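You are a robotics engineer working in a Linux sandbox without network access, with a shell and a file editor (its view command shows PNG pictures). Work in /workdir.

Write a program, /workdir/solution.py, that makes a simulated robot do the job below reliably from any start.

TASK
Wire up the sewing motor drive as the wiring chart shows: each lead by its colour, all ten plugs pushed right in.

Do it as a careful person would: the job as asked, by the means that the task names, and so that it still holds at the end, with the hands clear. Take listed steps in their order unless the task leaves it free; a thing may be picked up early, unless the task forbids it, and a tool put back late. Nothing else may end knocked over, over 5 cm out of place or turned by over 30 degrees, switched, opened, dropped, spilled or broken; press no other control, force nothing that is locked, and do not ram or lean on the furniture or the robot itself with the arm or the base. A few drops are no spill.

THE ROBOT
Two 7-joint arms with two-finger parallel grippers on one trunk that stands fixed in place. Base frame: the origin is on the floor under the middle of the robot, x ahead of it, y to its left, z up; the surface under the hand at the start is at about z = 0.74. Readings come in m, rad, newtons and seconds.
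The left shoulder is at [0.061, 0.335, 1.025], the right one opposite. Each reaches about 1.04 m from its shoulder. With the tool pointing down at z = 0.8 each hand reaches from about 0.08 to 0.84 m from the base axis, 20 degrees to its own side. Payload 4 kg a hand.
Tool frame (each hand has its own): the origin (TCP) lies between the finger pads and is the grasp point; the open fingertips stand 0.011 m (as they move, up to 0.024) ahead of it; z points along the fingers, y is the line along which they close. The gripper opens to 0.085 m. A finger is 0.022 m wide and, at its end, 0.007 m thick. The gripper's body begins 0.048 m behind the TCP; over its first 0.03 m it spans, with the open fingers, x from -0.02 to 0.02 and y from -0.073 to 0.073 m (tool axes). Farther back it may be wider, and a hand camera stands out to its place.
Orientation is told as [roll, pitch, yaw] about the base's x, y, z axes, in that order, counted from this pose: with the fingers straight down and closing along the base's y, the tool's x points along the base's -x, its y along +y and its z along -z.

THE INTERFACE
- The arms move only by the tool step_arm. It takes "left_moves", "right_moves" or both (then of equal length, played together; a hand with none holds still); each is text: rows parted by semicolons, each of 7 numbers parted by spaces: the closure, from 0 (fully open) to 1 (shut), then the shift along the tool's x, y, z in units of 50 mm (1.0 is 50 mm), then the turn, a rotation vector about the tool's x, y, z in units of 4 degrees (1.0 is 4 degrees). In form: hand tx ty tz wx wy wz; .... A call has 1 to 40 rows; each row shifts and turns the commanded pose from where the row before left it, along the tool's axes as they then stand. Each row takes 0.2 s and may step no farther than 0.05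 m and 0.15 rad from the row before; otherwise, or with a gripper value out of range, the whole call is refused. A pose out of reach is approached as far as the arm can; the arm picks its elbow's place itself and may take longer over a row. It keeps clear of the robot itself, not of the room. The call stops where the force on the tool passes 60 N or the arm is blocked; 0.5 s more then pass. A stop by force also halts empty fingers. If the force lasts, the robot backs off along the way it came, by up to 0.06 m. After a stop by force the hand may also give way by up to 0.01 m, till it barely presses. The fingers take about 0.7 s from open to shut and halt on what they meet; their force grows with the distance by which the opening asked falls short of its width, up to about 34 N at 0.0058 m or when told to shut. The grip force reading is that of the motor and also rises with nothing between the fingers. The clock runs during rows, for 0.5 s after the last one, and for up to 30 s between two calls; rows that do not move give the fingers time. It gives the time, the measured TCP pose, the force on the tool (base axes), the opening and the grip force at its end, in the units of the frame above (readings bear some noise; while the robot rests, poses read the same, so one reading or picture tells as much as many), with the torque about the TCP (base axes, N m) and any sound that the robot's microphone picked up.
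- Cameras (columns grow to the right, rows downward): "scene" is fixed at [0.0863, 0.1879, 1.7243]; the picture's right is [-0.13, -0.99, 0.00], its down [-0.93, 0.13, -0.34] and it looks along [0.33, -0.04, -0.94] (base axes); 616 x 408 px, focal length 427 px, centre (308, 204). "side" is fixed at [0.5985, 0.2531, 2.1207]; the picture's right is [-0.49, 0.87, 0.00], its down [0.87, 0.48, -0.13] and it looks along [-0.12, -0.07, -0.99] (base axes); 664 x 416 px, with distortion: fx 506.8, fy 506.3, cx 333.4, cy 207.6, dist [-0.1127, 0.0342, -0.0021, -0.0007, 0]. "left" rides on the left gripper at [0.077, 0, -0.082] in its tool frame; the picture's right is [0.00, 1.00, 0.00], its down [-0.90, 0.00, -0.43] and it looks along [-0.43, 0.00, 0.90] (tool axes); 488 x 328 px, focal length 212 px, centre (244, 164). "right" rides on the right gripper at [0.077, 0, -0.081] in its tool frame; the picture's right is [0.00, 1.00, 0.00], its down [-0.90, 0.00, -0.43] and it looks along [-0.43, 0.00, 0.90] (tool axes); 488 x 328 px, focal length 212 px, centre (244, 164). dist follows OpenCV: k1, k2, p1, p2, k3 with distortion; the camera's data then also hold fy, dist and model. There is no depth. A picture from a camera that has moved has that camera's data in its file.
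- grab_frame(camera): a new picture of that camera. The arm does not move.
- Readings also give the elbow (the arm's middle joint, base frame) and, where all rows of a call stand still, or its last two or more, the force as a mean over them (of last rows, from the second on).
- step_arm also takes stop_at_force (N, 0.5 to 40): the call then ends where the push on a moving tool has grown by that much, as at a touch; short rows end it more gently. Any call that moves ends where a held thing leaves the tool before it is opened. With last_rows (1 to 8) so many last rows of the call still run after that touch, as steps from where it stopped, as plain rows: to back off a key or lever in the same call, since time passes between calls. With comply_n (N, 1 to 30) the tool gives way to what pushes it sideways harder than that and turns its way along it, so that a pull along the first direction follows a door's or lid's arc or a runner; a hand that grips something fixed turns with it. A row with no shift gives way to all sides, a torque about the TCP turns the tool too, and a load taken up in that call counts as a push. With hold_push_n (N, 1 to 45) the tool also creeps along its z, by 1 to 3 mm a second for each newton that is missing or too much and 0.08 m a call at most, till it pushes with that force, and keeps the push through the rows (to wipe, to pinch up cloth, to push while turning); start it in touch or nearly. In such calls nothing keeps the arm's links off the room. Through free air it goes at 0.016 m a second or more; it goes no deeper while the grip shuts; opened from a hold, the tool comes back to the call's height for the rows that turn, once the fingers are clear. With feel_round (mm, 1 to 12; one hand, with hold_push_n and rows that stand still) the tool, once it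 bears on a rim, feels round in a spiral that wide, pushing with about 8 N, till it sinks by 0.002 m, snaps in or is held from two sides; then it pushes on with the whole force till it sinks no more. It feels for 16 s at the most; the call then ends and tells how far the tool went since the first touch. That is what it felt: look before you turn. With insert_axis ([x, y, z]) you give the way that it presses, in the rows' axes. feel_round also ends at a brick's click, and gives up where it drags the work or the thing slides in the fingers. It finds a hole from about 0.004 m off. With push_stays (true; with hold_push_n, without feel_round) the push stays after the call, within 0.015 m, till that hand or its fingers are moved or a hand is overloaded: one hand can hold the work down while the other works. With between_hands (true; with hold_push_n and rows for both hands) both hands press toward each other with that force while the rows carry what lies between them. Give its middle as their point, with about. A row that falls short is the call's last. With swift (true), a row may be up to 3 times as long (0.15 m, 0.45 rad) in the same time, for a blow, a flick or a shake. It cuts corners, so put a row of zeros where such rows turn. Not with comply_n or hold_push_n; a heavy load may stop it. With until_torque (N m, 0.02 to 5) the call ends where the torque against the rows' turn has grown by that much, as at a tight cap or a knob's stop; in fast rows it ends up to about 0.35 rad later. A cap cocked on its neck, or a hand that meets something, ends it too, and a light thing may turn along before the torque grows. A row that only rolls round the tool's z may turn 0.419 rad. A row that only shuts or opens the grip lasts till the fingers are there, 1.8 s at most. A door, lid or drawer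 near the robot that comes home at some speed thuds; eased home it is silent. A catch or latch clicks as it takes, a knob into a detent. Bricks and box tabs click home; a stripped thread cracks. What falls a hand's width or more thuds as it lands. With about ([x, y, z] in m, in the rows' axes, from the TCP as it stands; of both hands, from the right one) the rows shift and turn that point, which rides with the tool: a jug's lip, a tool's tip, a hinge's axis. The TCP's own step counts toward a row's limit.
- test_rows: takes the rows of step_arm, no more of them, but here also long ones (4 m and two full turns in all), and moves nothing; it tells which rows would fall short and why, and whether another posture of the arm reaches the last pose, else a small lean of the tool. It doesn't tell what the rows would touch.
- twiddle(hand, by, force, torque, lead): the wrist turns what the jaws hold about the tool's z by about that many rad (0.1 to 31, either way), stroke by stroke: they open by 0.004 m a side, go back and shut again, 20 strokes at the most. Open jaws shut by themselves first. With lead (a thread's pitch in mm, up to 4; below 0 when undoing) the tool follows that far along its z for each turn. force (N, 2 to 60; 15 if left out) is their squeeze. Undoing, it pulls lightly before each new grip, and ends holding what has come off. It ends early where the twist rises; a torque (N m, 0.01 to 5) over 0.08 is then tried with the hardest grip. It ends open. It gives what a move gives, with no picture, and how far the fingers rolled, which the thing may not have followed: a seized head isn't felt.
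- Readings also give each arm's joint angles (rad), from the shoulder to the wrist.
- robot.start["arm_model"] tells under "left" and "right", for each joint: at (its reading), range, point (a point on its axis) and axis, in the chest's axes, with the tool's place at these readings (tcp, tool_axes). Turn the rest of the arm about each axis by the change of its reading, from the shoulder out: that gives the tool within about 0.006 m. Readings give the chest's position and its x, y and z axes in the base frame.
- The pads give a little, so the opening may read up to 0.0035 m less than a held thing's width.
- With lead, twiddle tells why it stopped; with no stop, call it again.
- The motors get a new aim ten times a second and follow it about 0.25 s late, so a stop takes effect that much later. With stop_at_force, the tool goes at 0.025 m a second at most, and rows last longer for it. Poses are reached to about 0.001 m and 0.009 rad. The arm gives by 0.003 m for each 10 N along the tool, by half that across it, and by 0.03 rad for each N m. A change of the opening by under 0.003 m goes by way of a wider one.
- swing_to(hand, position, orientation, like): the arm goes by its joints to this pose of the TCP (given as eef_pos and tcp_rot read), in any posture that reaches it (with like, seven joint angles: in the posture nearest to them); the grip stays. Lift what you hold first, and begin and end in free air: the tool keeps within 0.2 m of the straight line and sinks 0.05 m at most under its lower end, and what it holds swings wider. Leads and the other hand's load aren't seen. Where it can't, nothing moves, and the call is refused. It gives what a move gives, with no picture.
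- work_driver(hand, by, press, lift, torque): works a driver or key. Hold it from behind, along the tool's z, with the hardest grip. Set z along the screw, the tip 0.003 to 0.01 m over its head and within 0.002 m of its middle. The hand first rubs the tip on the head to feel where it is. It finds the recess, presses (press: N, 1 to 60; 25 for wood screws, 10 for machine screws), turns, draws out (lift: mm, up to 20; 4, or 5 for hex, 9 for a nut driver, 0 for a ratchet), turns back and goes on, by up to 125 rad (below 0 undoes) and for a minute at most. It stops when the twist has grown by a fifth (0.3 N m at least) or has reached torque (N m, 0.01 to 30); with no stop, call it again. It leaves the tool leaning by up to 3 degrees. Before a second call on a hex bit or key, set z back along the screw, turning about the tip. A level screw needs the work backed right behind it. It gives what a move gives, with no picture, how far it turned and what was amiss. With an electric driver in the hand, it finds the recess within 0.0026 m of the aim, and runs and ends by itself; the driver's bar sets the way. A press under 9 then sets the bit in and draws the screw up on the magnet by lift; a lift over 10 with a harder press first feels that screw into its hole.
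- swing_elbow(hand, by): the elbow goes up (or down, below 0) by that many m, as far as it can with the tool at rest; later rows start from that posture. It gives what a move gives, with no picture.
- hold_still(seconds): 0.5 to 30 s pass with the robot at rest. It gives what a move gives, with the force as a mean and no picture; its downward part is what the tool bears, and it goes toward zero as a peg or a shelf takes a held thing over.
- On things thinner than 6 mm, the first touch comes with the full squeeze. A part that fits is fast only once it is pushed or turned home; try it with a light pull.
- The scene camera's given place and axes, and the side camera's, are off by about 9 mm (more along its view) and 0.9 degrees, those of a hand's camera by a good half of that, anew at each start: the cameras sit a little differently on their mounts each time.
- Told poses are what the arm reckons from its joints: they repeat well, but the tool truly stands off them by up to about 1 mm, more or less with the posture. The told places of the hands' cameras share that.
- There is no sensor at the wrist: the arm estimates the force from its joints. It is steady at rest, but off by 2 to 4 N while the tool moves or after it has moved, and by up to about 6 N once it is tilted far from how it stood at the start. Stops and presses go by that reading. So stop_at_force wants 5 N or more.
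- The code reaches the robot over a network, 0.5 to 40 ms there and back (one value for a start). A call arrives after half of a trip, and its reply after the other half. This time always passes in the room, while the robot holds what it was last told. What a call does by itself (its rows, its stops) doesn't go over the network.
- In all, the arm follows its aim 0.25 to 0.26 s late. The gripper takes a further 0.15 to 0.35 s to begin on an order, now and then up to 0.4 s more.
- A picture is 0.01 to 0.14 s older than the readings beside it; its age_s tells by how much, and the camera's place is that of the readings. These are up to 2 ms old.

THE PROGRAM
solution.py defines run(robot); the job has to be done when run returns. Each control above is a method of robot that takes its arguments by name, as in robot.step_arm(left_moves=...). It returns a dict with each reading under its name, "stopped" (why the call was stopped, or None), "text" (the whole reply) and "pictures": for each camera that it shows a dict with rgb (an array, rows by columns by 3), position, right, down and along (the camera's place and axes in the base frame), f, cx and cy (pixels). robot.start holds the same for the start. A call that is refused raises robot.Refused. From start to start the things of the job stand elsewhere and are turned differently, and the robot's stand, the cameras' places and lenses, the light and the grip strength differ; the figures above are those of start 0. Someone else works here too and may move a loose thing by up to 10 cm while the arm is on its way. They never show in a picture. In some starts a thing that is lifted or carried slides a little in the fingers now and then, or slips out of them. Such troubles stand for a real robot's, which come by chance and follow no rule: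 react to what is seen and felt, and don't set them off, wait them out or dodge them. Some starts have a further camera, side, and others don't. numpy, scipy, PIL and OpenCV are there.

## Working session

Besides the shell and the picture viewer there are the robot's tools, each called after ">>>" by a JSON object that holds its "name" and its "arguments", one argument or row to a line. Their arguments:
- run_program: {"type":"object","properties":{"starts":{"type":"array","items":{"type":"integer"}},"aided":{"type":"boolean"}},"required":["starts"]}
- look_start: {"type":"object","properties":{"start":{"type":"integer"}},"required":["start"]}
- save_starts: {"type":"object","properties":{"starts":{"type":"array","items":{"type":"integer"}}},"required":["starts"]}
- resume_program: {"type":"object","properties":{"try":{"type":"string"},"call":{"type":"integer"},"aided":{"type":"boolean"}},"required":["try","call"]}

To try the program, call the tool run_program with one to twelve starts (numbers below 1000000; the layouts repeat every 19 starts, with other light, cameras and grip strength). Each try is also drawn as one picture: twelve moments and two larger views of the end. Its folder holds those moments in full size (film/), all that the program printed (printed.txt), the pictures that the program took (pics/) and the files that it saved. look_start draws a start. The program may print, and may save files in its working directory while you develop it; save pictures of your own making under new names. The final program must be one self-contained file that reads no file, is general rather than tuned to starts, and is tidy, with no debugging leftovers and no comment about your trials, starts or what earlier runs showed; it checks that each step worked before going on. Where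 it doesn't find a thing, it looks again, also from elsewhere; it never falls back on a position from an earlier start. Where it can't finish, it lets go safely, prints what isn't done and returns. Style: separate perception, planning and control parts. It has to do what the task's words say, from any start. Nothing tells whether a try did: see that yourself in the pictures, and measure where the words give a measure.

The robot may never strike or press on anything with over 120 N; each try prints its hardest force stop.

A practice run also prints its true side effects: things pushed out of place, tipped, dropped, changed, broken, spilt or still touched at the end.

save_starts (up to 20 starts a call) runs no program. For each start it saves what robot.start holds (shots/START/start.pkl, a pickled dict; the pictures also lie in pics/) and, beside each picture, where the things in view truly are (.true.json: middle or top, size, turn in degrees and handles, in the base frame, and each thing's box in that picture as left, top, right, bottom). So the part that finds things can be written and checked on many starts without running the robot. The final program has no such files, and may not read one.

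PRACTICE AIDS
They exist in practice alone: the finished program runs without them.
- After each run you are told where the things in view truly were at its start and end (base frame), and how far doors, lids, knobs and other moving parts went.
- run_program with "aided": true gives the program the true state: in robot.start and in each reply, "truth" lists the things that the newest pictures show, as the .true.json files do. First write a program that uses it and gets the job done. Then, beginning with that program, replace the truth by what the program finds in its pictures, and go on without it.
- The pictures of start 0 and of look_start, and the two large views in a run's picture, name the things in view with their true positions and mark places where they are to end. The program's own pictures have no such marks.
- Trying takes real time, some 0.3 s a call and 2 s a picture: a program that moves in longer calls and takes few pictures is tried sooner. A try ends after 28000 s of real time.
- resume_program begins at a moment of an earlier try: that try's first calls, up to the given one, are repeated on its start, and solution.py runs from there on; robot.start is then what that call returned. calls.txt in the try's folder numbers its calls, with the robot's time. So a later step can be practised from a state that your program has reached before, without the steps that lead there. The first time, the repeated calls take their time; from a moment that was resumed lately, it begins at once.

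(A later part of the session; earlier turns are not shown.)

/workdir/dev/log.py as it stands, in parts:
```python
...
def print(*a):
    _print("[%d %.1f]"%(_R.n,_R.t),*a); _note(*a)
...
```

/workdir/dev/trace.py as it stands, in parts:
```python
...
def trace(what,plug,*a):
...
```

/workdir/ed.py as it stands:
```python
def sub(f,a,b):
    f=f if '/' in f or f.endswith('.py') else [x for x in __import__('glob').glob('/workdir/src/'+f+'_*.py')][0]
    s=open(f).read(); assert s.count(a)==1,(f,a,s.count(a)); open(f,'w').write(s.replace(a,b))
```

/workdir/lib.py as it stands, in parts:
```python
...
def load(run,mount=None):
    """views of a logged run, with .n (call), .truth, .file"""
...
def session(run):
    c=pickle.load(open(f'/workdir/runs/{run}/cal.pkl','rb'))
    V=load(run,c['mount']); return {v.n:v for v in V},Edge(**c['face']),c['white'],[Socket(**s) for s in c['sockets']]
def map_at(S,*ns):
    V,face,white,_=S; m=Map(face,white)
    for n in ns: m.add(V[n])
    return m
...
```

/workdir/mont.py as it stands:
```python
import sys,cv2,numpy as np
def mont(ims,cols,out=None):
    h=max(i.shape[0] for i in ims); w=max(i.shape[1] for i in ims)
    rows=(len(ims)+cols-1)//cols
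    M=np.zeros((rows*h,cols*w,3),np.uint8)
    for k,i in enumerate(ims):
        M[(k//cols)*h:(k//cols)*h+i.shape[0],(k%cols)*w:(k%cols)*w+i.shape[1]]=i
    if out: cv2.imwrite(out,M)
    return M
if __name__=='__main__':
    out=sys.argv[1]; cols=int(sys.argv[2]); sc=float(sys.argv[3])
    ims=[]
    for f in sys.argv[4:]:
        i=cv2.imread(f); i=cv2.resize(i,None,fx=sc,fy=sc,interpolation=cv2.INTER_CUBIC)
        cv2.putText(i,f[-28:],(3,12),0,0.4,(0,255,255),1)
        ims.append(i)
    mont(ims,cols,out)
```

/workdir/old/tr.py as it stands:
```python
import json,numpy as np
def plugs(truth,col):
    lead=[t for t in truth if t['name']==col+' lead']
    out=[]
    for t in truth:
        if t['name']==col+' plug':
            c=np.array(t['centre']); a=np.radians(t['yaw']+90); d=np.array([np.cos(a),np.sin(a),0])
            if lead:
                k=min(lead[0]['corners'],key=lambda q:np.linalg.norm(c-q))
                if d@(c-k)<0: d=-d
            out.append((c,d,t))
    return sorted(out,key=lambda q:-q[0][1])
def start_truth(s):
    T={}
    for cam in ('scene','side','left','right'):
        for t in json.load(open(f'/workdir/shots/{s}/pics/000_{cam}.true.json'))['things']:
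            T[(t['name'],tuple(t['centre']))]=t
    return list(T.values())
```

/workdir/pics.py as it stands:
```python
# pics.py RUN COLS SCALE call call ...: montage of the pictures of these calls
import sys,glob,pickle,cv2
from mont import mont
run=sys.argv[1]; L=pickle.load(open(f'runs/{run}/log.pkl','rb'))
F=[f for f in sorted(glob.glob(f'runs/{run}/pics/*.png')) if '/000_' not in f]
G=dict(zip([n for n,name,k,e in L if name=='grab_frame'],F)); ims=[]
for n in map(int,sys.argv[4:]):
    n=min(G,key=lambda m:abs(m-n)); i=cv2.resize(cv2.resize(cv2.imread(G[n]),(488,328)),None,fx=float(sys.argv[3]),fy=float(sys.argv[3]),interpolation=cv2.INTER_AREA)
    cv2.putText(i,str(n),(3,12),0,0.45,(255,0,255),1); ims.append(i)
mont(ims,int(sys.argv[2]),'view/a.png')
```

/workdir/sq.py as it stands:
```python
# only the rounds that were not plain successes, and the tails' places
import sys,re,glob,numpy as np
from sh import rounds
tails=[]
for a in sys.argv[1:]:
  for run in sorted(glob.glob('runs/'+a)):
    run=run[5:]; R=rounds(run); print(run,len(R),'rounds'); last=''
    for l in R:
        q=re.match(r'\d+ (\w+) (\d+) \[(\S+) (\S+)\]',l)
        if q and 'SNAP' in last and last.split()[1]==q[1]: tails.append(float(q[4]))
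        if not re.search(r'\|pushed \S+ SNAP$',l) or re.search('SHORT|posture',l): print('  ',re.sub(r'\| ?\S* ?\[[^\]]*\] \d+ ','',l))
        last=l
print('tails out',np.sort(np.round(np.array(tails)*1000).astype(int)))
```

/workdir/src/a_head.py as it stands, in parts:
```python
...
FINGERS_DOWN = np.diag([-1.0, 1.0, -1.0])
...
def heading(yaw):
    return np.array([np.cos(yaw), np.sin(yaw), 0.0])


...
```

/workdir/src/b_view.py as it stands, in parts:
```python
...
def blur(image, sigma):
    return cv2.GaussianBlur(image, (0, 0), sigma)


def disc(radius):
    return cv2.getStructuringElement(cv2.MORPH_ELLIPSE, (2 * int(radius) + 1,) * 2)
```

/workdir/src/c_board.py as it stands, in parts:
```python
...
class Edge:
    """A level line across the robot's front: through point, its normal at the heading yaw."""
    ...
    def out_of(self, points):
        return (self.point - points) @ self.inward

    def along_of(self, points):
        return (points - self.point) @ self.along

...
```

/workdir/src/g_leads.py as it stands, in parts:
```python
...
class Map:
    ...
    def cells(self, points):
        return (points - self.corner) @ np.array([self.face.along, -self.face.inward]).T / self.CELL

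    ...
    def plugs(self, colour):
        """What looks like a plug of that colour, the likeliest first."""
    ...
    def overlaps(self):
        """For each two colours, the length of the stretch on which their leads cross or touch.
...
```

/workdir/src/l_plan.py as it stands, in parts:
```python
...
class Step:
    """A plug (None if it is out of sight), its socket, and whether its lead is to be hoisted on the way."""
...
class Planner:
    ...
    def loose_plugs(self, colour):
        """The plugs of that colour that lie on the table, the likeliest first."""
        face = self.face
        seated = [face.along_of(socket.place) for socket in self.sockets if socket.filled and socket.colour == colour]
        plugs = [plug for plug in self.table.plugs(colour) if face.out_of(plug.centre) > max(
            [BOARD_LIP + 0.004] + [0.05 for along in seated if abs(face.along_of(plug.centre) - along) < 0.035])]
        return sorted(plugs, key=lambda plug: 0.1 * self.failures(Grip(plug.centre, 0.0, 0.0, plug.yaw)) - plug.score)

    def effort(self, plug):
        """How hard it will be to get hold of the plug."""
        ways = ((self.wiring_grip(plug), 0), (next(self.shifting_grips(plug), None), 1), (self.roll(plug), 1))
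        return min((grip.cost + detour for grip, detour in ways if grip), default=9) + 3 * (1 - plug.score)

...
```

>>> {"name": "run_program", "arguments": {
  "starts": [2000,2002,2003,2004,2007,2009,2010,2011,2013,1998],
  "aided": true
}}

```text
start 2000: the program ran to its end; ended at 498 s after 297 calls; force stops 0; side effects: none; picture: runs/023_start2000/film.png
truly, at the start (base frame, m): black lead middle [0.422, 0.042, 0.742]; black plug middle [0.407, 0.227, 0.746], turned -170.0 degrees; black plug middle [0.441, -0.142, 0.746], turned -167.0 degrees; yellow lead middle [0.379, -0.031, 0.742]; yellow plug middle [0.394, 0.155, 0.746], turned -178.0 degrees; yellow plug middle [0.364, -0.217, 0.746], turned -176.0 degrees; blue lead middle [0.443, 0.122, 0.742]; blue plug middle [0.421, 0.307, 0.746], turned -173.0 degrees; blue plug middle [0.465, -0.062, 0.746], turned -173.0 degrees; red lead middle [0.282, 0.091, 0.742]; red plug middle [0.298, 0.277, 0.746], turned -180.0 degrees; red plug middle [0.266, -0.095, 0.746], turned -179.0 degrees; green lead middle [0.361, 0.178, 0.742]; green plug middle [0.36, 0.366, 0.746], turned -173.0 degrees; green plug middle [0.341, -0.01, 0.746], turned 170.0 degrees; case lid middle [0.5, -0.355, 0.776], turned -180.0 degrees
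truly, at the end (base frame, m): black lead middle [0.399, 0.27, 0.76]; black plug middle [0.492, 0.19, 0.782], turned -93.0 degrees; black plug middle [0.492, 0.343, 0.782], turned -85.0 degrees; yellow lead middle [0.404, 0.057, 0.759]; yellow plug middle [0.492, -0.037, 0.782], turned -98.0 degrees; yellow plug middle [0.492, 0.15, 0.782], turned -84.0 degrees; blue lead middle [0.4, 0.188, 0.758]; blue plug middle [0.492, 0.263, 0.782], turned 115.0 degrees; blue plug middle [0.492, 0.11, 0.782], turned 85.0 degrees; red lead middle [0.402, -0.018, 0.76]; red plug middle [0.492, 0.07, 0.782], turned 102.0 degrees; red plug middle [0.492, -0.109, 0.782], turned 87.0 degrees; green lead middle [0.404, -0.061, 0.76]; green plug middle [0.494, -0.157, 0.782], turned -89.0 degrees; green plug middle [0.494, 0.03, 0.782], turned -69.0 degrees; red button tube middle [0.282, -0.5, 0.762], turned -90.0 degrees
[297 498.4] filled 10

start 2002: the program ran to its end; ended at 641 s after 390 calls; force stops 0; side effects: none; picture: runs/023_start2002/film.png
truly, at the start (base frame, m): black lead middle [0.537, -0.037, 0.742]; black plug middle [0.528, 0.15, 0.746], turned -178.0 degrees; black plug middle [0.55, -0.223, 0.746], turned -169.0 degrees; yellow lead middle [0.432, -0.001, 0.742]; yellow plug middle [0.436, 0.186, 0.746], turned -177.0 degrees; yellow plug middle [0.427, -0.188, 0.746], turned -176.0 degrees; blue lead middle [0.548, 0.069, 0.742]; blue plug middle [0.529, 0.255, 0.746], turned -168.0 degrees; blue plug middle [0.567, -0.117, 0.746], turned -165.0 degrees; red lead middle [0.373, 0.094, 0.742]; red plug middle [0.375, 0.28, 0.746], turned -175.0 degrees; red plug middle [0.373, -0.093, 0.746], turned -175.0 degrees; green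 lead middle [0.478, 0.101, 0.742]; green plug middle [0.467, 0.29, 0.746], turned -172.0 degrees; green plug middle [0.489, -0.087, 0.746], turned -170.0 degrees
truly, at the end (base frame, m): black lead middle [0.499, 0.218, 0.761]; black plug middle [0.592, 0.293, 0.782], turned 85.0 degrees; black plug middle [0.592, 0.14, 0.782], turned 89.0 degrees; yellow lead middle [0.504, 0.009, 0.761]; yellow plug middle [0.592, -0.087, 0.782], turned -92.0 degrees; yellow plug middle [0.592, 0.1, 0.782], turned -146.0 degrees; blue lead middle [0.499, 0.136, 0.76]; blue plug middle [0.592, 0.213, 0.782], turned 99.0 degrees; blue plug middle [0.592, 0.06, 0.782], turned 91.0 degrees; red lead middle [0.502, -0.068, 0.762]; red plug middle [0.592, -0.159, 0.782], turned -95.0 degrees; red plug middle [0.592, 0.02, 0.782], turned -114.0 degrees; green lead middle [0.504, -0.111, 0.76]; green plug middle [0.594, -0.207, 0.782], turned -91.0 degrees; green plug middle [0.594, -0.02, 0.782], turned 82.0 degrees; red button tube middle [0.382, -0.55, 0.762], turned -90.0 degrees
[390 641.4] filled 10

start 2003: the program ran to its end; ended at 564 s after 336 calls; force stops 0; side effects: none; picture: runs/023_start2003/film.png
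truly, at the start (base frame, m): black lead middle [0.465, -0.058, 0.742]; black plug middle [0.451, 0.129, 0.746], turned -171.0 degrees; black plug middle [0.478, -0.244, 0.746], turned -169.0 degrees; yellow lead middle [0.412, -0.008, 0.742]; yellow plug middle [0.403, 0.178, 0.746], turned -173.0 degrees; yellow plug middle [0.421, -0.195, 0.746], turned -171.0 degrees; blue lead middle [0.518, 0.103, 0.742]; blue plug middle [0.514, 0.289, 0.746], turned -174.0 degrees; blue plug middle [0.523, -0.084, 0.746], turned -172.0 degrees; red lead middle [0.348, 0.154, 0.742]; red plug middle [0.376, 0.339, 0.746], turned 177.0 degrees; red plug middle [0.32, -0.03, 0.746], turned 177.0 degrees; green lead middle [0.447, 0.091, 0.742]; green plug middle [0.454, 0.28, 0.746], turned -177.0 degrees; green plug middle [0.44, -0.098, 0.746], turned -176.0 degrees; case lid middle [0.55, -0.405, 0.776], turned -180.0 degrees
truly, at the end (base frame, m): black lead middle [0.449, 0.209, 0.763]; black plug middle [0.542, 0.293, 0.782], turned 90.0 degrees; black plug middle [0.542, 0.14, 0.782], turned 38.0 degrees; yellow lead middle [0.454, 0.009, 0.76]; yellow plug middle [0.542, -0.087, 0.782], turned -104.0 degrees; yellow plug middle [0.542, 0.1, 0.782], turned 82.0 degrees; blue lead middle [0.45, 0.131, 0.765]; blue plug middle [0.542, 0.06, 0.781], turned 86.0 degrees; blue plug middle [0.542, 0.213, 0.782], turned -94.0 degrees; red lead middle [0.452, -0.068, 0.761]; red plug middle [0.542, -0.159, 0.782], turned 105.0 degrees; red plug middle [0.542, 0.02, 0.781], turned 78.0 degrees; green lead middle [0.454, -0.112, 0.76]; green plug middle [0.544, -0.207, 0.782], turned -95.0 degrees; green plug middle [0.544, -0.02, 0.782], turned -52.0 degrees; red button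 tube middle [0.332, -0.55, 0.762], turned -90.0 degrees
[336 564.0] filled 10

start 2004: the program ran to its end; ended at 547 s after 341 calls; force stops 0; side effects: none; picture: runs/023_start2004/film.png
truly, at the start (base frame, m): black lead middle [0.525, -0.068, 0.742]; black plug middle [0.528, 0.119, 0.746], turned -176.0 degrees; black plug middle [0.52, -0.254, 0.746], turned -177.0 degrees; yellow lead middle [0.372, -0.032, 0.742]; yellow plug middle [0.321, 0.147, 0.746], turned -159.0 degrees; yellow plug middle [0.424, -0.212, 0.746], turned -157.0 degrees; blue lead middle [0.49, -0.001, 0.744]; blue plug middle [0.488, 0.183, 0.746], turned 3.0 degrees; blue plug middle [0.433, -0.17, 0.747], turned 128.0 degrees; red lead middle [0.382, 0.181, 0.742]; red plug middle [0.392, 0.368, 0.746], turned -177.0 degrees; red plug middle [0.373, -0.005, 0.746], turned -177.0 degrees; green lead middle [0.472, 0.069, 0.742]; green plug middle [0.46, 0.257, 0.746], turned -172.0 degrees; green plug middle [0.483, -0.12, 0.746], turned -11.0 degrees; case lid middle [0.55, -0.405, 0.776], turned -180.0 degrees
truly, at the end (base frame, m): black lead middle [0.451, 0.204, 0.767]; black plug middle [0.542, 0.293, 0.782], turned 90.0 degrees; black plug middle [0.542, 0.14, 0.782], turned -91.0 degrees; yellow lead middle [0.454, 0.009, 0.76]; yellow plug middle [0.542, -0.087, 0.782], turned -95.0 degrees; yellow plug middle [0.542, 0.1, 0.782], turned 76.0 degrees; blue lead middle [0.449, 0.136, 0.76]; blue plug middle [0.542, 0.213, 0.782], turned 91.0 degrees; blue plug middle [0.542, 0.06, 0.782], turned -87.0 degrees; red lead middle [0.452, -0.067, 0.76]; red plug middle [0.542, -0.159, 0.782], turned -93.0 degrees; red plug middle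 [0.542, 0.02, 0.782], turned -82.0 degrees; green lead middle [0.454, -0.111, 0.759]; green plug middle [0.544, -0.207, 0.782], turned -103.0 degrees; green plug middle [0.544, -0.02, 0.782], turned 76.0 degrees; red button tube middle [0.332, -0.55, 0.762], turned -90.0 degrees
[341 547.0] filled 10

start 2007: the program ran to its end; ended at 516 s after 319 calls; force stops 0; side effects: none; picture: runs/023_start2007/film.png
truly, at the start (base frame, m): black lead middle [0.452, 0.07, 0.744]; black plug middle [0.463, 0.255, 0.746], turned -177.0 degrees; black plug middle [0.402, -0.107, 0.747], turned -10.0 degrees; yellow lead middle [0.462, -0.098, 0.743]; yellow plug middle [0.408, 0.081, 0.747], turned -173.0 degrees; yellow plug middle [0.506, -0.279, 0.746], turned 3.0 degrees; blue lead middle [0.501, 0.048, 0.742]; blue plug middle [0.506, 0.234, 0.746], turned -177.0 degrees; blue plug middle [0.495, -0.139, 0.746], turned -175.0 degrees; red lead middle [0.361, 0.195, 0.742]; red plug middle [0.374, 0.381, 0.746], turned -179.0 degrees; red plug middle [0.348, 0.009, 0.746], turned -178.0 degrees; green lead middle [0.407, -0.014, 0.742]; green plug middle [0.434, 0.173, 0.746], turned 176.0 degrees; green plug middle [0.381, -0.201, 0.746], turned 179.0 degrees; case lid middle [0.55, -0.405, 0.776], turned -180.0 degrees
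truly, at the end (base frame, m): black lead middle [0.449, 0.216, 0.761]; black plug middle [0.542, 0.293, 0.782], turned 134.0 degrees; black plug middle [0.541, 0.14, 0.783], turned 146.0 degrees; yellow lead middle [0.453, 0.008, 0.763]; yellow plug middle [0.542, 0.1, 0.782], turned -92.0 degrees; yellow plug middle [0.542, -0.087, 0.782], turned 92.0 degrees; blue lead middle [0.45, 0.142, 0.76]; blue plug middle [0.542, 0.06, 0.782], turned -91.0 degrees; blue plug middle [0.542, 0.213, 0.782], turned -89.0 degrees; red lead middle [0.452, -0.069, 0.762]; red plug middle [0.542, -0.159, 0.782], turned -86.0 degrees; red plug middle [0.542, 0.02, 0.782], turned -107.0 degrees; green lead middle [0.454, -0.111, 0.76]; green plug middle [0.544, -0.207, 0.782], turned -88.0 degrees; green plug middle [0.544, -0.02, 0.782], turned -87.0 degrees; red button tube middle [0.332, -0.55, 0.762], turned -90.0 degrees
[319 516.4] filled 10

start 2009: the program ran to its end; ended at 543 s after 327 calls; force stops 0; side effects: none; picture: runs/023_start2009/film.png
truly, at the start (base frame, m): black lead middle [0.44, -0.077, 0.742]; black plug middle [0.491, 0.102, 0.746], turned 174.0 degrees; black plug middle [0.394, -0.257, 0.746], turned 178.0 degrees; yellow lead middle [0.307, -0.016, 0.742]; yellow plug middle [0.266, 0.166, 0.746], turned -164.0 degrees; yellow plug middle [0.346, -0.199, 0.746], turned -161.0 degrees; blue lead middle [0.457, 0.155, 0.743]; blue plug middle [0.437, 0.341, 0.746], turned 1.0 degrees; blue plug middle [0.492, -0.028, 0.747], turned 177.0 degrees; red lead middle [0.341, 0.139, 0.743]; red plug middle [0.375, 0.323, 0.746], turned -43.0 degrees; red plug middle [0.296, -0.042, 0.747], turned 134.0 degrees; green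 lead middle [0.385, 0.057, 0.742]; green plug middle [0.4, 0.246, 0.746], turned -180.0 degrees; green plug middle [0.37, -0.131, 0.746], turned -178.0 degrees; case lid middle [0.5, -0.405, 0.776], turned -180.0 degrees
truly, at the end (base frame, m): black lead middle [0.4, 0.22, 0.76]; black plug middle [0.492, 0.14, 0.782], turned -77.0 degrees; black plug middle [0.492, 0.293, 0.782], turned 79.0 degrees; yellow lead middle [0.403, 0.01, 0.763]; yellow plug middle [0.492, -0.087, 0.782], turned -95.0 degrees; yellow plug middle [0.492, 0.1, 0.782], turned 70.0 degrees; blue lead middle [0.401, 0.133, 0.764]; blue plug middle [0.492, 0.06, 0.782], turned 90.0 degrees; blue plug middle [0.492, 0.213, 0.782], turned 91.0 degrees; red lead middle [0.402, -0.068, 0.761]; red plug middle [0.492, -0.159, 0.782], turned -89.0 degrees; red plug middle [0.492, 0.02, 0.782], turned -35.0 degrees; green lead middle [0.404, -0.111, 0.76]; green plug middle [0.494, -0.207, 0.782], turned -91.0 degrees; green plug middle [0.494, -0.02, 0.782], turned -88.0 degrees; red button tube middle [0.282, -0.55, 0.762], turned -90.0 degrees
[327 542.6] filled 10

start 2010: the program ran to its end; ended at 531 s after 321 calls; force stops 0; side effects: none; picture: runs/023_start2010/film.png
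truly, at the start (base frame, m): black lead middle [0.455, -0.012, 0.742]; black plug middle [0.458, 0.174, 0.746], turned -178.0 degrees; black plug middle [0.455, -0.199, 0.746], turned -174.0 degrees; yellow lead middle [0.355, 0.004, 0.742]; yellow plug middle [0.392, 0.187, 0.746], turned 173.0 degrees; yellow plug middle [0.317, -0.179, 0.746], turned 174.0 degrees; blue lead middle [0.502, 0.064, 0.742]; blue plug middle [0.521, 0.25, 0.746], turned 179.0 degrees; blue plug middle [0.484, -0.122, 0.746], turned -179.0 degrees; red lead middle [0.367, 0.153, 0.742]; red plug middle [0.412, 0.334, 0.746], turned 172.0 degrees; red plug middle [0.322, -0.029, 0.746], turned 172.0 degrees; green lead middle [0.432, 0.05, 0.742]; green plug middle [0.449, 0.239, 0.746], turned 177.0 degrees; green plug middle [0.416, -0.138, 0.746], turned -178.0 degrees; case lid middle [0.55, -0.405, 0.776], turned -180.0 degrees
truly, at the end (base frame, m): black lead middle [0.45, 0.206, 0.764]; black plug middle [0.542, 0.293, 0.782], turned 91.0 degrees; black plug middle [0.542, 0.14, 0.782], turned -75.0 degrees; yellow lead middle [0.453, 0.009, 0.762]; yellow plug middle [0.542, -0.087, 0.782], turned -90.0 degrees; yellow plug middle [0.542, 0.1, 0.782], turned 73.0 degrees; blue lead middle [0.45, 0.141, 0.76]; blue plug middle [0.542, 0.06, 0.782], turned 87.0 degrees; blue plug middle [0.542, 0.213, 0.782], turned 74.0 degrees; red lead middle [0.453, -0.069, 0.76]; red plug middle [0.542, -0.159, 0.782], turned -120.0 degrees; red plug middle [0.542, 0.02, 0.782], turned 52.0 degrees; green lead middle [0.454, -0.112, 0.76]; green plug middle [0.544, -0.207, 0.782], turned -90.0 degrees; green plug middle [0.544, -0.02, 0.782], turned -36.0 degrees; red button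 tube middle [0.332, -0.55, 0.762], turned -90.0 degrees
[321 531.4] filled 10

start 2011: the program ran to its end; ended at 519 s after 310 calls; force stops 0; side effects: none; picture: runs/023_start2011/film.png
truly, at the start (base frame, m): black lead middle [0.509, -0.038, 0.742]; black plug middle [0.512, 0.149, 0.746], turned -176.0 degrees; black plug middle [0.505, -0.224, 0.746], turned -174.0 degrees; yellow lead middle [0.414, -0.007, 0.742]; yellow plug middle [0.394, 0.178, 0.746], turned -169.0 degrees; yellow plug middle [0.435, -0.193, 0.746], turned -168.0 degrees; blue lead middle [0.485, 0.19, 0.742]; blue plug middle [0.479, 0.377, 0.746], turned -174.0 degrees; blue plug middle [0.491, 0.004, 0.746], turned -172.0 degrees; red lead middle [0.35, 0.103, 0.742]; red plug middle [0.338, 0.289, 0.746], turned -171.0 degrees; red plug middle [0.363, -0.084, 0.746], turned -171.0 degrees; green lead middle [0.42, 0.173, 0.742]; green plug middle [0.411, 0.362, 0.746], turned -172.0 degrees; green plug middle [0.428, -0.016, 0.746], turned -173.0 degrees; case lid middle [0.55, -0.355, 0.776], turned -180.0 degrees
truly, at the end (base frame, m): black lead middle [0.449, 0.269, 0.76]; black plug middle [0.542, 0.19, 0.782], turned -92.0 degrees; black plug middle [0.542, 0.343, 0.782], turned -81.0 degrees; yellow lead middle [0.454, 0.058, 0.759]; yellow plug middle [0.542, -0.037, 0.782], turned -88.0 degrees; yellow plug middle [0.542, 0.15, 0.782], turned 91.0 degrees; blue lead middle [0.45, 0.189, 0.759]; blue plug middle [0.542, 0.11, 0.782], turned -82.0 degrees; blue plug middle [0.542, 0.263, 0.782], turned -85.0 degrees; red lead middle [0.453, -0.017, 0.761]; red plug middle [0.542, 0.07, 0.782], turned -101.0 degrees; red plug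 middle [0.542, -0.109, 0.782], turned 88.0 degrees; green lead middle [0.454, -0.062, 0.76]; green plug middle [0.544, 0.03, 0.782], turned -97.0 degrees; green plug middle [0.544, -0.157, 0.782], turned 83.0 degrees; red button tube middle [0.332, -0.5, 0.762], turned -90.0 degrees
[310 519.0] filled 10

start 2013: the program ran to its end; ended at 614 s after 377 calls; force stops 0; side effects: none; picture: runs/023_start2013/film.png
truly, at the start (base frame, m): black lead middle [0.478, -0.086, 0.749]; black plug middle [0.462, 0.1, 0.746], turned -177.0 degrees; black plug middle [0.498, -0.271, 0.746], turned 8.0 degrees; yellow lead middle [0.475, -0.084, 0.746]; yellow plug middle [0.5, 0.101, 0.746], turned -7.0 degrees; yellow plug middle [0.442, -0.267, 0.746], turned 166.0 degrees; blue lead middle [0.486, 0.017, 0.744]; blue plug middle [0.483, 0.203, 0.746], turned 9.0 degrees; blue plug middle [0.476, -0.167, 0.747], turned 166.0 degrees; red lead middle [0.351, 0.196, 0.742]; red plug middle [0.396, 0.377, 0.746], turned 172.0 degrees; red plug middle [0.307, 0.014, 0.746], turned 173.0 degrees; green lead middle [0.392, 0.105, 0.742]; green plug middle [0.357, 0.29, 0.747], turned 30.0 degrees; green plug middle [0.425, -0.081, 0.746], turned -164.0 degrees; case lid middle [0.55, -0.405, 0.776], turned -180.0 degrees
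truly, at the end (base frame, m): black lead middle [0.451, 0.219, 0.762]; black plug middle [0.542, 0.14, 0.782], turned 83.0 degrees; black plug middle [0.542, 0.293, 0.782], turned -92.0 degrees; yellow lead middle [0.455, 0.008, 0.767]; yellow plug middle [0.542, -0.087, 0.782], turned 89.0 degrees; yellow plug middle [0.542, 0.1, 0.782], turned 91.0 degrees; blue lead middle [0.451, 0.128, 0.761]; blue plug middle [0.542, 0.213, 0.782], turned -91.0 degrees; blue plug middle [0.542, 0.06, 0.782], turned 101.0 degrees; red lead middle [0.451, -0.069, 0.764]; red plug middle [0.542, -0.159, 0.782], turned -90.0 degrees; red plug middle [0.542, 0.02, 0.782], turned -31.0 degrees; green lead middle [0.458, -0.096, 0.762]; green plug middle [0.544, -0.02, 0.782], turned -90.0 degrees; green plug middle [0.544, -0.207, 0.782], turned -89.0 degrees; red button tube middle [0.332, -0.55, 0.762], turned -90.0 degrees
[377 613.8] filled 10

start 1998: the program ran to its end; ended at 547 s after 334 calls; force stops 0; side effects: none; picture: runs/023_start1998/film.png
truly, at the start (base frame, m): black lead middle [0.457, -0.033, 0.742]; black plug middle [0.461, 0.154, 0.746], turned -176.0 degrees; black plug middle [0.454, -0.219, 0.746], turned -174.0 degrees; yellow lead middle [0.393, -0.058, 0.742]; yellow plug middle [0.401, 0.128, 0.746], turned 178.0 degrees; yellow plug middle [0.389, -0.245, 0.746], turned -174.0 degrees; blue lead middle [0.515, 0.099, 0.742]; blue plug middle [0.508, 0.286, 0.746], turned -173.0 degrees; blue plug middle [0.521, -0.088, 0.746], turned -172.0 degrees; red lead middle [0.385, 0.156, 0.742]; red plug middle [0.404, 0.341, 0.746], turned -180.0 degrees; red plug middle [0.369, -0.031, 0.746], turned -180.0 degrees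; green lead middle [0.443, 0.088, 0.742]; green plug middle [0.455, 0.277, 0.746], turned -179.0 degrees; green plug middle [0.432, -0.1, 0.746], turned -177.0 degrees; case lid middle [0.55, -0.405, 0.776], turned -180.0 degrees
truly, at the end (base frame, m): black lead middle [0.449, 0.219, 0.76]; black plug middle [0.542, 0.14, 0.781], turned -94.0 degrees; black plug middle [0.542, 0.293, 0.782], turned 48.0 degrees; yellow lead middle [0.453, 0.008, 0.761]; yellow plug middle [0.542, -0.087, 0.782], turned -93.0 degrees; yellow plug middle [0.542, 0.1, 0.782], turned -83.0 degrees; blue lead middle [0.449, 0.139, 0.759]; blue plug middle [0.542, 0.213, 0.782], turned 168.0 degrees; blue plug middle [0.542, 0.06, 0.782], turned 80.0 degrees; red lead middle [0.452, -0.067, 0.76]; red plug middle [0.542, 0.02, 0.781], turned 112.0 degrees; red plug middle [0.542, -0.159, 0.781], turned 86.0 degrees; green lead middle [0.454, -0.113, 0.759]; green plug middle [0.544, -0.207, 0.782], turned -164.0 degrees; green plug middle [0.544, -0.02, 0.782], turned 23.0 degrees; red button tube middle [0.332, -0.55, 0.762], turned -90.0 degrees
[334 547.3] filled 10
```

```bash
cd /workdir && python3 sq.py '023*'; python3 t17.py '023*'
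```

```text
023_start1998 14 rounds
   22 blue 2 [0.237 0.047] 92 0.98 'H' |z0.5 c- |plug l-14 c0.24 0.045,0.237,93>0.094,0.287,93
   55 blue 5 [-0.096 0.033] -51 0.99 '' |z-0.5 c- |plug l20 c0.43 0.037,-0.090,-53>0.087,-0.100,-75
   112 black 3 'unseen' |cable l0 c0.00 0.236,0.234,-6>0.136,0.131,71
   pressed 3 0.0128 [-0. -0.3 0.7] [1.4 -0.1 -0.8] False
023_start2000 10 rounds
   172 green 10 [-0.272 0.182] -75 0.95 '' |z-0.5 c0.17 |pushed -14.0  |felt -0.6 SNAP
023_start2002 22 rounds
   40 blue 5 [-0.138 0.047] -65 0.98 '' |z-0.5 c- |cable l0 c1.10 0.087,-0.021,-85>0.146,0.079,-85 |missed 16.1 mm wide 6.5 mm off.
   51 blue 5 [-0.137 0.047] -65 0.98 '' |z-0.5 c- |plug l20 c1.04 0.039,-0.143,-67>0.079,-0.053,-67 |missed 21.1 mm wide 5.7 mm off.
   62 blue 5 [-0.138 0.047] -65 0.98 '' |z-0.5 c- |cable l0 c1.40 0.103,0.022,-53>0.172,0.092,-53 |missed 14.7 mm wide 4.7 mm off.
   73 blue 5 [-0.137 0.046] -65 0.97 '' |z-0.5 c- |drag r0.0 o0 yaw0 t6 l0 gap11.5 cost1.50 out0.036 a |touched [0.0008 0.0003 0.002]
   252 red 9 [-0.454 0.112] -90 0.6 '' |z-35.5 c- |lost 
   258 red 9 [-0.453 0.112] -91 0.6 '' |z-35.5 c- |lost 
   264 red 9 [-0.455 0.112] -91 0.6 '' |z-35.5 c- |lost 
   270 red 9 [-0.455 0.112] -82 0.52 '' |z-35.5 c- |lost 
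   276 red 9 [-0.448 0.113] -91 0.5 '' |lost 
   282 red 9 [-0.454 0.112] -91 0.64 '' |z-35.5 c- |lost 
   288 red 9 [-0.455 0.112] -90 0.69 '' |z-35.5 c- |lost 
   294 red 9 'unseen' |cable l0 c0.04 0.241,-0.039,6>0.139,-0.144,71
023_start2003 14 rounds
   58 blue 2 [-0.135 0.033] -84 0.98 'H' |z0.5 c- |drag r0.0 o0 yaw-0 t6 l0 gap11.5 cost1.20 out0.026  |touched [0.0003 -0.0003 0.0007]
   69 blue 2 [-0.137 0.052] -89 1.0 'H' |z0.5 c- |plug l14 c0.24 0.051,-0.137,-89>0.091,-0.207,-89
   234 red 9 [-0.447 0.109] -90 0.51 '' |lost 
   240 red 9 'unseen' |cable l0 c0.01 0.197,-0.151,48>0.136,-0.143,71
023_start2004 14 rounds
   22 black 1 [-0.306 0.036] -90 0.98 'H' |z0.5 c- |plug l20 c0.45 0.036,-0.297,-85>0.096,-0.297,-108
   55 black 1 [0.225 0.016] 78 0.72 '' |z0.5 c- |drag r0.0 o0 yaw-0 t6 l0 gap11.5 cost1.20 out0.021  |touched [0.0005 0.0007 -0.0011]
   66 black 1 [0.227 0.016] 71 0.83 '' |z0.5 c- |cable l0 c1.43 0.037,0.177,45>0.097,0.207,67
   81 black 1 [0.261 0.078] 74 0.96 '' |z-0.5 c0.00 |pushed -7.9  |felt 0.1 SNAP
   143 blue 2 [0.082 0.129] 57 0.98 'H' |z-0.5 c2.09 |cable l0 c0.56 0.147,0.049,67>0.107,0.019,67
023_start2007 12 rounds
   58 blue 2 [-0.189 0.06] -88 0.97 'H' |z0.5 c3.54 |cable l8 c0.84 0.061,-0.156,-84>0.111,-0.176,-107
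   181 red 9 'unseen' |cable l0 c0.04 0.241,-0.039,0>0.139,-0.144,71
023_start2009 12 rounds
   64 blue 2 [-0.104 0.042] -52 0.97 'H' |z-0.5 c- |plug l14 c0.32 0.045,-0.098,-52>0.095,-0.118,-75
   121 green 7 [-0.206 0.138] -93 0.97 'H' |z-0.5 c0.00 |pushed -5.0  |felt 0.3 SNAP
   189 red 9 'unseen' |cable l0 c0.00 0.236,-0.042,6>0.136,-0.141,71
023_start2010 12 rounds
   124 green 10 'unseen' |cable l0 c0.07 0.200,-0.167,42>0.131,-0.176,71
   139 green 10 [-0.312 0.176] -80 0.95 '' |z-0.5 c0.13 |pushed -13.1  |felt -1.0 SNAP
   183 red 9 'unseen' |cable l0 c0.04 0.231,-0.027,6>0.133,-0.138,71
023_start2011 11 rounds
   22 black 1 [-0.274 0.052] -87 0.96 'H' |z0.5 c- |plug l14 c0.24 0.051,-0.276,-90>0.091,-0.286,-90
023_start2013 16 rounds
   40 blue 5 [-0.161 0.094] -71 0.73 '' |z-0.5 c1.43 |plug l0 c0.84 0.091,-0.159,-72>0.201,-0.069,-162 |missed 24.0 mm wide 3.4 mm off.
   51 blue 5 [-0.161 0.094] -75 0.84 '' |z-0.5 c1.94 |plug l0 c2.37 0.092,-0.162,-81>0.192,-0.062,-171
   168 green 7 [-0.13 0.133] -75 0.96 'H' |z-0.5 c1.03 |plug l0 c0.51 0.130,-0.138,-77>0.080,-0.078,-54
   183 green 10 [-0.072 0.082] -52 0.97 '' |z-0.5 c0.00 |pushed -13.0  |felt -5.6  |again -0.3 SNAP
   205 green 7 [0.029 0.219] 109 0.95 '' |z-0.5 c- |cable l0 c0.68 0.196,-0.020,-61>0.146,0.040,-151
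   220 green 7 [0.042 0.136] 58 0.97 '' |z-6.5 c1.83 |cable l0 c0.60 0.153,0.016,54>0.103,-0.064,54
   235 green 7 [-0.073 0.074] -11 0.84 '' |z-0.5 c0.00 |pushed -11.9  |felt -4.1  |again 1.5 SNAP
   281 red 9 'unseen' |cable l0 c0.04 0.240,-0.043,6>0.138,-0.144,71
tails out [ 16  33  47  72  72  73  81  94 109 112 132 139 147 164 174 178 180 181
 182 186 187 189 190 191 192 193 193 201 204 205 212 214 215 217 218 219
 219 225 228 239 243 266 266 267]
023_start2004 101 green 7 H [149 285   0   0   0] blue 0.08 outs [0.07, 0.12]>[0.13, 0.1]
023_start2007 115 green 7 H [10  7  7  0  0] yellow 0.13 outs [0.14, 0.05]>[0.24, 0.04]
023_start2009 22 black 1 H [ 0 26  0  0  0] blue 0.05 outs [0.07, 0.01]>[0.09, 0.04]
023_start2013 51 blue 5 s [142   0   1   0   0] black 0.08 outs [0.11, 0.07]>[0.15, 0.1]
023_start2013 66 blue 5 w [223   0   7   0  32] yellow 0.06 outs [0.08, 0.13]>[0.14, 0.12]
```

```bash
cd /workdir && cat mkres.py dev/x.py; python3 pics.py 023_start2002 3 0.8 250 252 254; python3 - <<'E'
import pickle,numpy as np,glob,re
from lib import *
# tail history for each hoist
for run in sorted(glob.glob('runs/02[13]*')):
    L=pickle.load(open(run+'/log.pkl','rb')); face=Edge(**pickle.load(open(run+'/cal.pkl','rb'))['face'])
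    T=open(run+'/trace.txt').read().splitlines(); cur=None
    for l in T:
        q=re.match(r"\[(\d+) \S+\] overview (\w+) \((\d+), array\(\[.*\]\), (-?\d+).*'H'",l)
        if 'overview' in l: cur=q
        if 'before' in l and cur:
            n=int(l[1:].split()[0]); r=[]
            for m in (n-5,n-4,n-3,n-2):
                t=[np.array(t['centre']) for t in L[m-1][3].get('truth') or [] if t['name']==cur[2]+' plug']
                p=min(t,key=lambda p:p[2]) if len(t)==2 else None
                r.append('?' if p is None else '%4d,%3d'%(face.along_of(p)*1e3,face.out_of(p)*1e3))
            print(cur[2][:3],'L' if int(cur[4])>0 else 'R',' > '.join(r),run[-7:],file=open('/tmp/tails.txt','a'))
E
sort /tmp/tails.txt | cut -c1-70; rm /tmp/tails.txt
```

```text
# mkres.py RUN CALL ROUNDS [press]: solution.py that carries on from that call with the run's own survey
from lib import *
import re,os
run,call,rounds=sys.argv[1],int(sys.argv[2]),int(sys.argv[3])
c=pickle.load(open(f'runs/{run}/cal.pkl','rb'))
st=int(run.split('start')[1].split('_')[0])
s=pickle.load(open(f'shots/{st%19}/start.pkl','rb'))
filled=set();cur=None
for l in open(f'runs/{run}/trace.txt'):
    if int(re.match(r'\[(\d+)',l)[1])>call: break
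    q=re.search(r'overview \w+ \((\d+)',l)
    if q: cur=int(q[1])
    if re.search(r'(pushed|felt|again) .*True',l): filled.add(cur)
J=lambda v: np.asarray(v).tolist()
open('dev/resume.py','w').write(f'''
ROUNDS={rounds}
_START={ {k:s[k] for k in ('arm_model','chest axes','chest position')} !r}
def _job(robot):
    global _J
    robot.start={{**_START,**robot.start}}
    _J=j=Job(robot)
    def survey():
        j.arm.mount=np.array({J(c['mount'])}); j.white=np.array({J(c['white'])},np.float32)
        j.face=Edge(np.array({J(c['face']['point'])}),{float(c['face']['yaw'])},{float(c['face']['left'])},{float(c['face']['right'])})
        j.sockets=[Socket(n,np.array(p),k,f) for n,p,k,f in {[(x['number'],J(x['place']),int(x['colour']),x['number'] in filled) for x in c['sockets']]}]
    j.survey=survey
    try:
        if {len(sys.argv)>4}: j.work()
        else: survey(); j.wire_loose_plugs()
    finally:
        _pickle.dump(dict(mount=_J.arm.mount,face=_J.face and _J.face.__dict__,white=_J.white,sockets=[s.__dict__ for s in _J.sockets]),open('cal.pkl','wb'))
        open('trace.txt','w').write('\\n'.join(_TR)+'\\n')
run=logged(_job)
''')
print(sorted(filled)); os.system('./build.sh dev/log.py dev/trace.py dev/resume.py '+os.environ.get('X',''))
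def _xh(self,socket):
    arm,face=self.arm,self.face
    p0,a0=arm.place,arm.axes
    p1=face.at(np.clip(face.along_of(arm.place),-.1,.15),.14,TABLE_Z+.43); a1=arm.chain.leaning(p1,face.yaw+.8,TILT,0.65)
    P=[(p0+(p1-p0)*t,a0@turn(t*turn_vector(a0.T@a1))) for t in np.linspace(0,1,7)]
    for al in (0.05,-0.05):
        p=face.at(al,.15,TABLE_Z+.42); P.append((p,arm.chain.leaning(p,face.yaw+.8,TILT,0.65)))
    for pose in P:
        arm.move(pose,step=0.02); r=arm.robot.grab_frame(camera='scene')
        _note('exp',[(t['name'][0],round(face.along_of(t['centre'])*1e3),round(face.out_of(t['centre'])*1e3),round((t['centre'][2]-TABLE_Z)*1e3)) for t in r['truth'] if t['name'] in('red plug','green plug')])
    self.round=99; raise SystemError
Job.hoist=_xh
bla L  -25,201 >   -4,199 >   -4,198 >   10,200 start13
bla L  -62,220 >  -78,200 >  -73,191 >  -50,189 art2002
bla L  -63,216 >  -77,186 >  -55,189 >  -41,191 _start4
bla L  -69,200 >  -50,196 >  -50,195 >  -38,197 start18
bla R  -11,211 >  -22,195 >  -10,206 >    9,204 art2000
bla R  -29,213 >  -22,197 >  -22,197 >    4,177 art2011
bla R  -67,221 >  -77,210 >  -29,302 >  253,325 art1998
bla R  -72,231 >  -47,227 >  -46,225 >  -27,226 art2009
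bla R  -79,175 >  -69,167 >  -61,170 >  -49,174 start11
bla R  -83,216 >  -24,216 >  -23,214 >  -16,216 art2013
bla R -116,184 >  -46,199 >  -45,196 >  -35,198 start10
blu L -109,232 > -106,220 > -100,196 >  -77,193 art2000
blu L -136,217 > -136,217 > -136,217 > -123,204 _start4
blu L -150,181 > -124,169 > -122,166 > -120,168 start18
blu R  -81,230 >  -85,213 >  -85,211 >  -71,211 start17
blu R  -88,203 >  -82,193 >  -82,193 >  -74,189 art2011
blu R -136,225 > -154,207 > -144,216 > -125,206 art2010
blu R -138,207 > -133,199 > -132,200 > -114,201 _start6
blu R -145,220 > -139,208 > -140,208 > -123,205 _start2
blu R -146,218 > -137,213 > -137,210 > -110,217 art2007
blu R -149,216 > -123,212 > -123,211 > -111,213 art2003
blu R -164,191 > -124,175 > -124,175 > -115,176 art2009
gre L -274,203 > -302,186 > -306,180 > -305,178 art2011
gre L -307,168 > -304,166 > -304,165 > -304,165 start10
gre L -310,191 > -336,138 > -333,139 > -332,137 start11
gre R -260,206 > -296,185 > -304,215 > -273,269 start13
gre R -262,199 > -291,182 > -274,184 > -274,182 art2000
gre R -272,199 > -303,181 > -311,209 > -276,272 start17
gre R -288,216 > -349,172 > -356,205 > -327,271 art2004
gre R -291,203 > -302,187 > -300,183 > -300,183 art2009
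gre R -306,203 > -306,197 > -304,194 > -304,196 _start2
gre R -309,199 > -344,179 > -352,209 > -324,270 art1998
gre R -313,202 > -351,180 > -336,182 > -335,181 _start6
gre R -314,175 > -317,151 > -315,147 > -314,146 _start4
gre R -319,203 > -343,187 > -328,188 > -328,187 art2007
gre R -321,211 > -353,196 > -356,225 > -310,277 art2010
gre R -341,198 > -362,185 > -362,218 > -322,270 art2003
gre R -342,192 > -340,188 > -338,185 > -337,185 art2002
red L -242,200 > -280,129 > -263,136 > -262,134 art2000
red L -252,203 > -289,150 > -270,155 > -267,155 start17
red L -254,200 > -292,157 > -268,163 > -265,164 start13
red L -257,208 > -289,168 > -265,173 > -262,173 art2011
red L -293,204 > -345,151 > -348,146 > -337,144 art1998
red L -304,206 > -340,154 > -316,161 > -314,160 _start2
red R -259,215 > -308, 79 > -301, 84 > -299, 81 art2004
red R -296,188 > -335,129 > -330,270 >  -44,311 art2013
red R -297,192 > -303,159 > -301,156 > -300,154 start11
red R -300,198 > -337,153 > -335,255 >  -53,315 art2002
red R -303,200 > -342,168 > -339,249 >  -29,322 art2007
red R -305,195 > -343,159 > -330,269 >  -43,315 art2009
red R -305,239 > -349,219 > -313,280 > -267,286 art2003
red R -311,205 > -343,176 > -329,271 >  -50,318 start10
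red R -322,181 > -338,165 > -327,274 >  -52,316 start18
red R -325,196 > -341,186 > -326,277 >  -15,323 art2010
red R -337,214 > -346,209 > -309,297 >  -41,318 _start6
yel L -204,203 > -193,186 > -192,184 > -183,186 start13
yel L -234,237 > -268,209 > -257,211 > -231,209 _start6
yel L -251,210 > -244,191 > -243,188 > -231,191 art2007
yel R -221,204 > -194,207 > -193,205 > -184,209 start17
yel R -222,222 > -193,220 > -192,217 > -174,218 art2000
yel R -237,206 > -213,207 > -190,210 > -175,212 art2011
yel R -248,202 > -230,199 > -230,197 > -222,199 art2013
yel R -249,184 > -225,167 > -223,164 > -221,163 art1998
yel R -249,207 > -264,196 > -248,243 > -218,236 art2002
yel R -250,201 > -234,190 > -233,187 > -228,189 art2003
yel R -251,195 > -219,184 > -218,181 > -215,182 _start4
yel R -257,206 > -247,198 > -246,196 > -230,198 start10
yel R -262,211 > -221,206 > -221,205 > -213,204 start18
yel R -282,244 > -257,246 > -235,245 > -211,242 art2010
yel R -284,230 > -245,228 > -245,226 > -222,225 art2004
yel R -286,208 > -270,213 > -250,215 > -226,215 art2009
yel R -306,198 > -265,209 > -267,205 > -235,201 _start2
```

View /workdir/view/a.png

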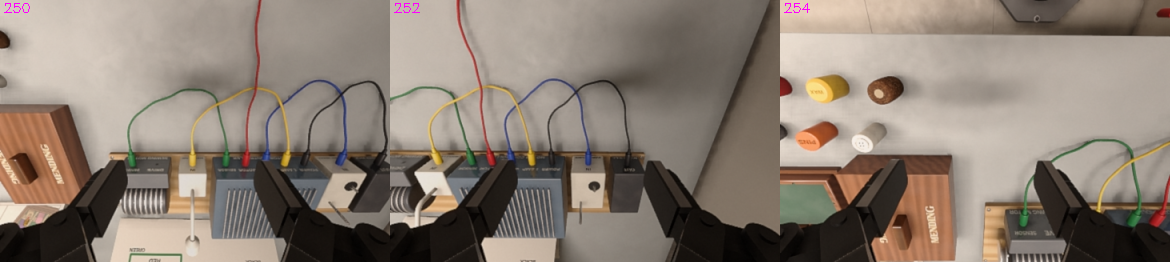

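```bash
cd /workdir && cat > t19.py <<'E'
from lib import *
import re
for a in sys.argv[1:]:
  for run in sorted(glob.glob('runs/'+a)):
    run=run[5:]; S=session(run); ns=sorted(S[0]); r=[]
    for l in open(f'runs/{run}/trace.txt'):
        q=re.match(r'\[(\d+) \S+\] overview',l)
        if q:
            n=int(q[1]); m=map_at(S,ns[ns.index(n)-1],n); d=ndimage.distance_transform_edt(~m.bulky)
            for c in range(5):
                for p in m.plugs(c):
                    x,y=np.clip(m.cells(p.centre),0,np.array(d.shape[::-1])-1).astype(int)
                    if d[y,x]<30 or m.face.along_of(p.centre)<-0.37 or m.face.along_of(p.centre)>0.36: r.append('%d %s(%.0f,%.0f) s%.2f d%.0f'%(n,'kbyrg'[c],m.face.along_of(p.centre)*1e3,m.face.out_of(p.centre)*1e3,p.score,d[y,x]))
    print(run,len(r),r[:2],r[-2:])
E
python3 t19.py '023*'
```

```text
023_start1998 0 [] []
023_start2000 0 [] []
023_start2002 16 ['22 r(-455,111) s0.63 d6', '40 r(-456,112) s0.58 d5'] ['288 r(-455,112) s0.69 d6', '309 r(-455,111) s0.65 d6']
023_start2003 9 ['22 r(-447,109) s0.54 d5', '40 r(-447,110) s0.51 d5'] ['234 r(-447,109) s0.51 d5', '255 r(-447,110) s0.53 d5']
023_start2004 0 [] []
023_start2007 0 [] []
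023_start2009 0 [] []
023_start2010 0 [] []
023_start2011 0 [] []
023_start2013 10 ['22 r(-453,110) s0.60 d6', '51 r(-454,109) s0.64 d5'] ['257 r(-455,110) s0.57 d5', '296 r(-453,109) s0.52 d5']
```

```bash
cd /workdir && python3 - <<'E'
import sys; sys.path.insert(0,'/workdir')
from ed import sub
sub('g','''            thick = blur(self.leads[colour], 4.0)
''','''            thick = blur(self.leads[colour], 4.0) * (cv2.dilate(self.bulky.astype(np.uint8), disc(12)) == 0)
''')
sub('l','''        A lead is hoisted on the way to its left socket, unless it could carry another one off the table.
''','''        A lead is hoisted on the way to its left socket, best by its left plug, unless it could carry
        another lead off the table. Otherwise a plug goes to the socket on its own side.
''')
sub('l','''        plug = min(self.loose_plugs(colour)[:len(free)], key=self.effort, default=None)
        hoist = len(free) == 2 and (not self.tangle(colour) or self.overlaps[colour, self.finished].any())
        points_right = plug is not None and heading(plug.yaw) @ self.face.along < 0
        return Step(plug, free[-1] if points_right and not hoist else free[0], hoist)
''','''        hoist = len(free) == 2 and (not self.tangle(colour) or self.overlaps[colour, self.finished].any())
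        plug = min(self.loose_plugs(colour)[:len(free)], default=None,
                   key=lambda plug: self.effort(plug) + 0.3 * (hoist and self.points_right(plug)))
        return Step(plug, free[-1] if plug and self.points_right(plug) and not hoist else free[0], hoist)
''')
sub('l','''    def tangle(self, colour):''','''    def points_right(self, plug):
        return heading(plug.yaw) @ self.face.along < 0

    def tangle(self, colour):''')
E
python3 t19.py '023_start2002' '023_start2013'; cat > t20.py <<'E'
from lib import *
import re
# true pose of the held plug before each push: offsets of its pin tip from the socket
for a in sys.argv[1:]:
  for run in sorted(glob.glob('runs/'+a)):
    T=open(run+'/trace.txt').read().splitlines()
    L=pickle.load(open(run+'/log.pkl','rb')); c=pickle.load(open(run+'/cal.pkl','rb')); face=Edge(**c['face'])
    for i,l in enumerate(T):
        q=re.match(r"\[(\d+) \S+\] overview (\w+) \((\d+)",l)
        if q: cur=q
        if 'before' in l and 'pushed' in T[i+1] and 'False' in T[i+1]:
            n=int(l[1:].split()[0]); s=c['sockets'][int(cur[3])-1]['place']; r=[]
            for m in range(int(cur[1])+6,n+1):
                e=L[m-1][3]
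                if 'left_eef_pos' not in e or e['left_gripper_width']>0.014: continue
                P=np.array(e['left_eef_pos']); A=Rotation.from_euler('xyz',e['left_tcp_rot']).as_matrix()@FINGERS_DOWN
                t=min((t for t in e['truth'] if t['name']==cur[2]+' plug'),key=lambda t:np.linalg.norm(t['centre']-P))
                r.append(((t['centre']-P)@A*1e3).round(1).tolist()+[t['tilt']])
            d=(t['centre']-s)*1e3
            print(run[5:],cur[2],cur[3],re.search(r'tip \[.*?\]',l)[0],'grip',r[0],'end',r[-1],'off al %.1f z %.1f'%(d@face.along,d[2]),'lean',np.degrees(e['left_tcp_rot']).round(),re.search(r'depth-pin \S+',T[i+1])[0])
E
python3 t20.py '02[13]*'
```

```text
023_start2002 0 [] []
023_start2013 0 [] []Traceback (most recent call last):
  File "/workdir/t20.py", line 20, in <module>
    print(run[5:],cur[2],cur[3],re.search(r'tip \[.*?\]',l)[0],'grip',r[0],'end',r[-1],'off al %.1f z %.1f'%(d@face.along,d[2]),'lean',np.degrees(e['left_tcp_rot']).round(),re.search(r'depth-pin \S+',T[i+1])[0])
                                                                                                                                                  ~^^^^^^^^^^^^^^^^
KeyError: 'left_tcp_rot'
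```

```bash
cd /workdir && sed -i "s/'lean',np.degrees(e\['left_tcp_rot'\]).round()/'lean',np.degrees(L[n-2][3]['left_tcp_rot']).round()/" t20.py && python3 t20.py '02[13]*'
```

```text
021_start17 black 1 tip [-24.8  -0.   22.9] grip [-1.7, 0.3, 18.0, 84] end [-2.7, 0.4, 18.7, 84] off al 0.6 z 1.7 lean [-0. -8.  0.] depth-pin -2.0
021_start4 blue 2 tip [-25.    0.   23.1] grip [-4.3, 0.1, 18.6, 82] end [-4.7, 0.5, 18.7, 82] off al 0.8 z 1.5 lean [ 0. -8. -0.] depth-pin -4.5
023_start2000 green 10 tip [-30.1  -0.   22.7] grip [-6.2, -0.6, 19.9, 90] end [-5.2, -0.5, 19.9, 90] off al -1.6 z -0.5 lean [-0. -8.  0.] depth-pin -14.0
023_start2004 black 1 tip [-26.3  -0.   22.6] grip [-3.9, -0.1, 19.0, 87] end [-4.4, 0.3, 19.7, 87] off al 0.7 z -0.1 lean [ 0. -8. -0.] depth-pin -7.9
023_start2009 green 7 tip [-29.9  -0.   23.3] grip [-5.7, 0.4, 19.5, 90] end [-5.8, 0.1, 19.0, 97] off al -0.5 z 0.6 lean [ 0. -8. -0.] depth-pin -5.0
023_start2010 green 10 tip [-29.7  -0.   23.6] grip [-6.5, -1.1, 19.7, 91] end [-5.6, -0.7, 19.9, 91] off al -1.6 z 0.0 lean [-3. -8.  1.] depth-pin -13.1
023_start2013 green 10 tip [-28.9   0.   23.7] grip [-5.6, 0.1, 19.8, 86] end [-5.0, -0.4, 19.8, 86] off al -0.1 z -0.7 lean [-3. -8.  1.] depth-pin -13.0
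023_start2013 green 7 tip [-29.6   0.   23.6] grip [-3.9, 0.7, 19.4, 85] end [-3.6, 0.3, 19.0, 85] off al 0.1 z 0.3 lean [ 0. -8.  0.] depth-pin -11.9
```

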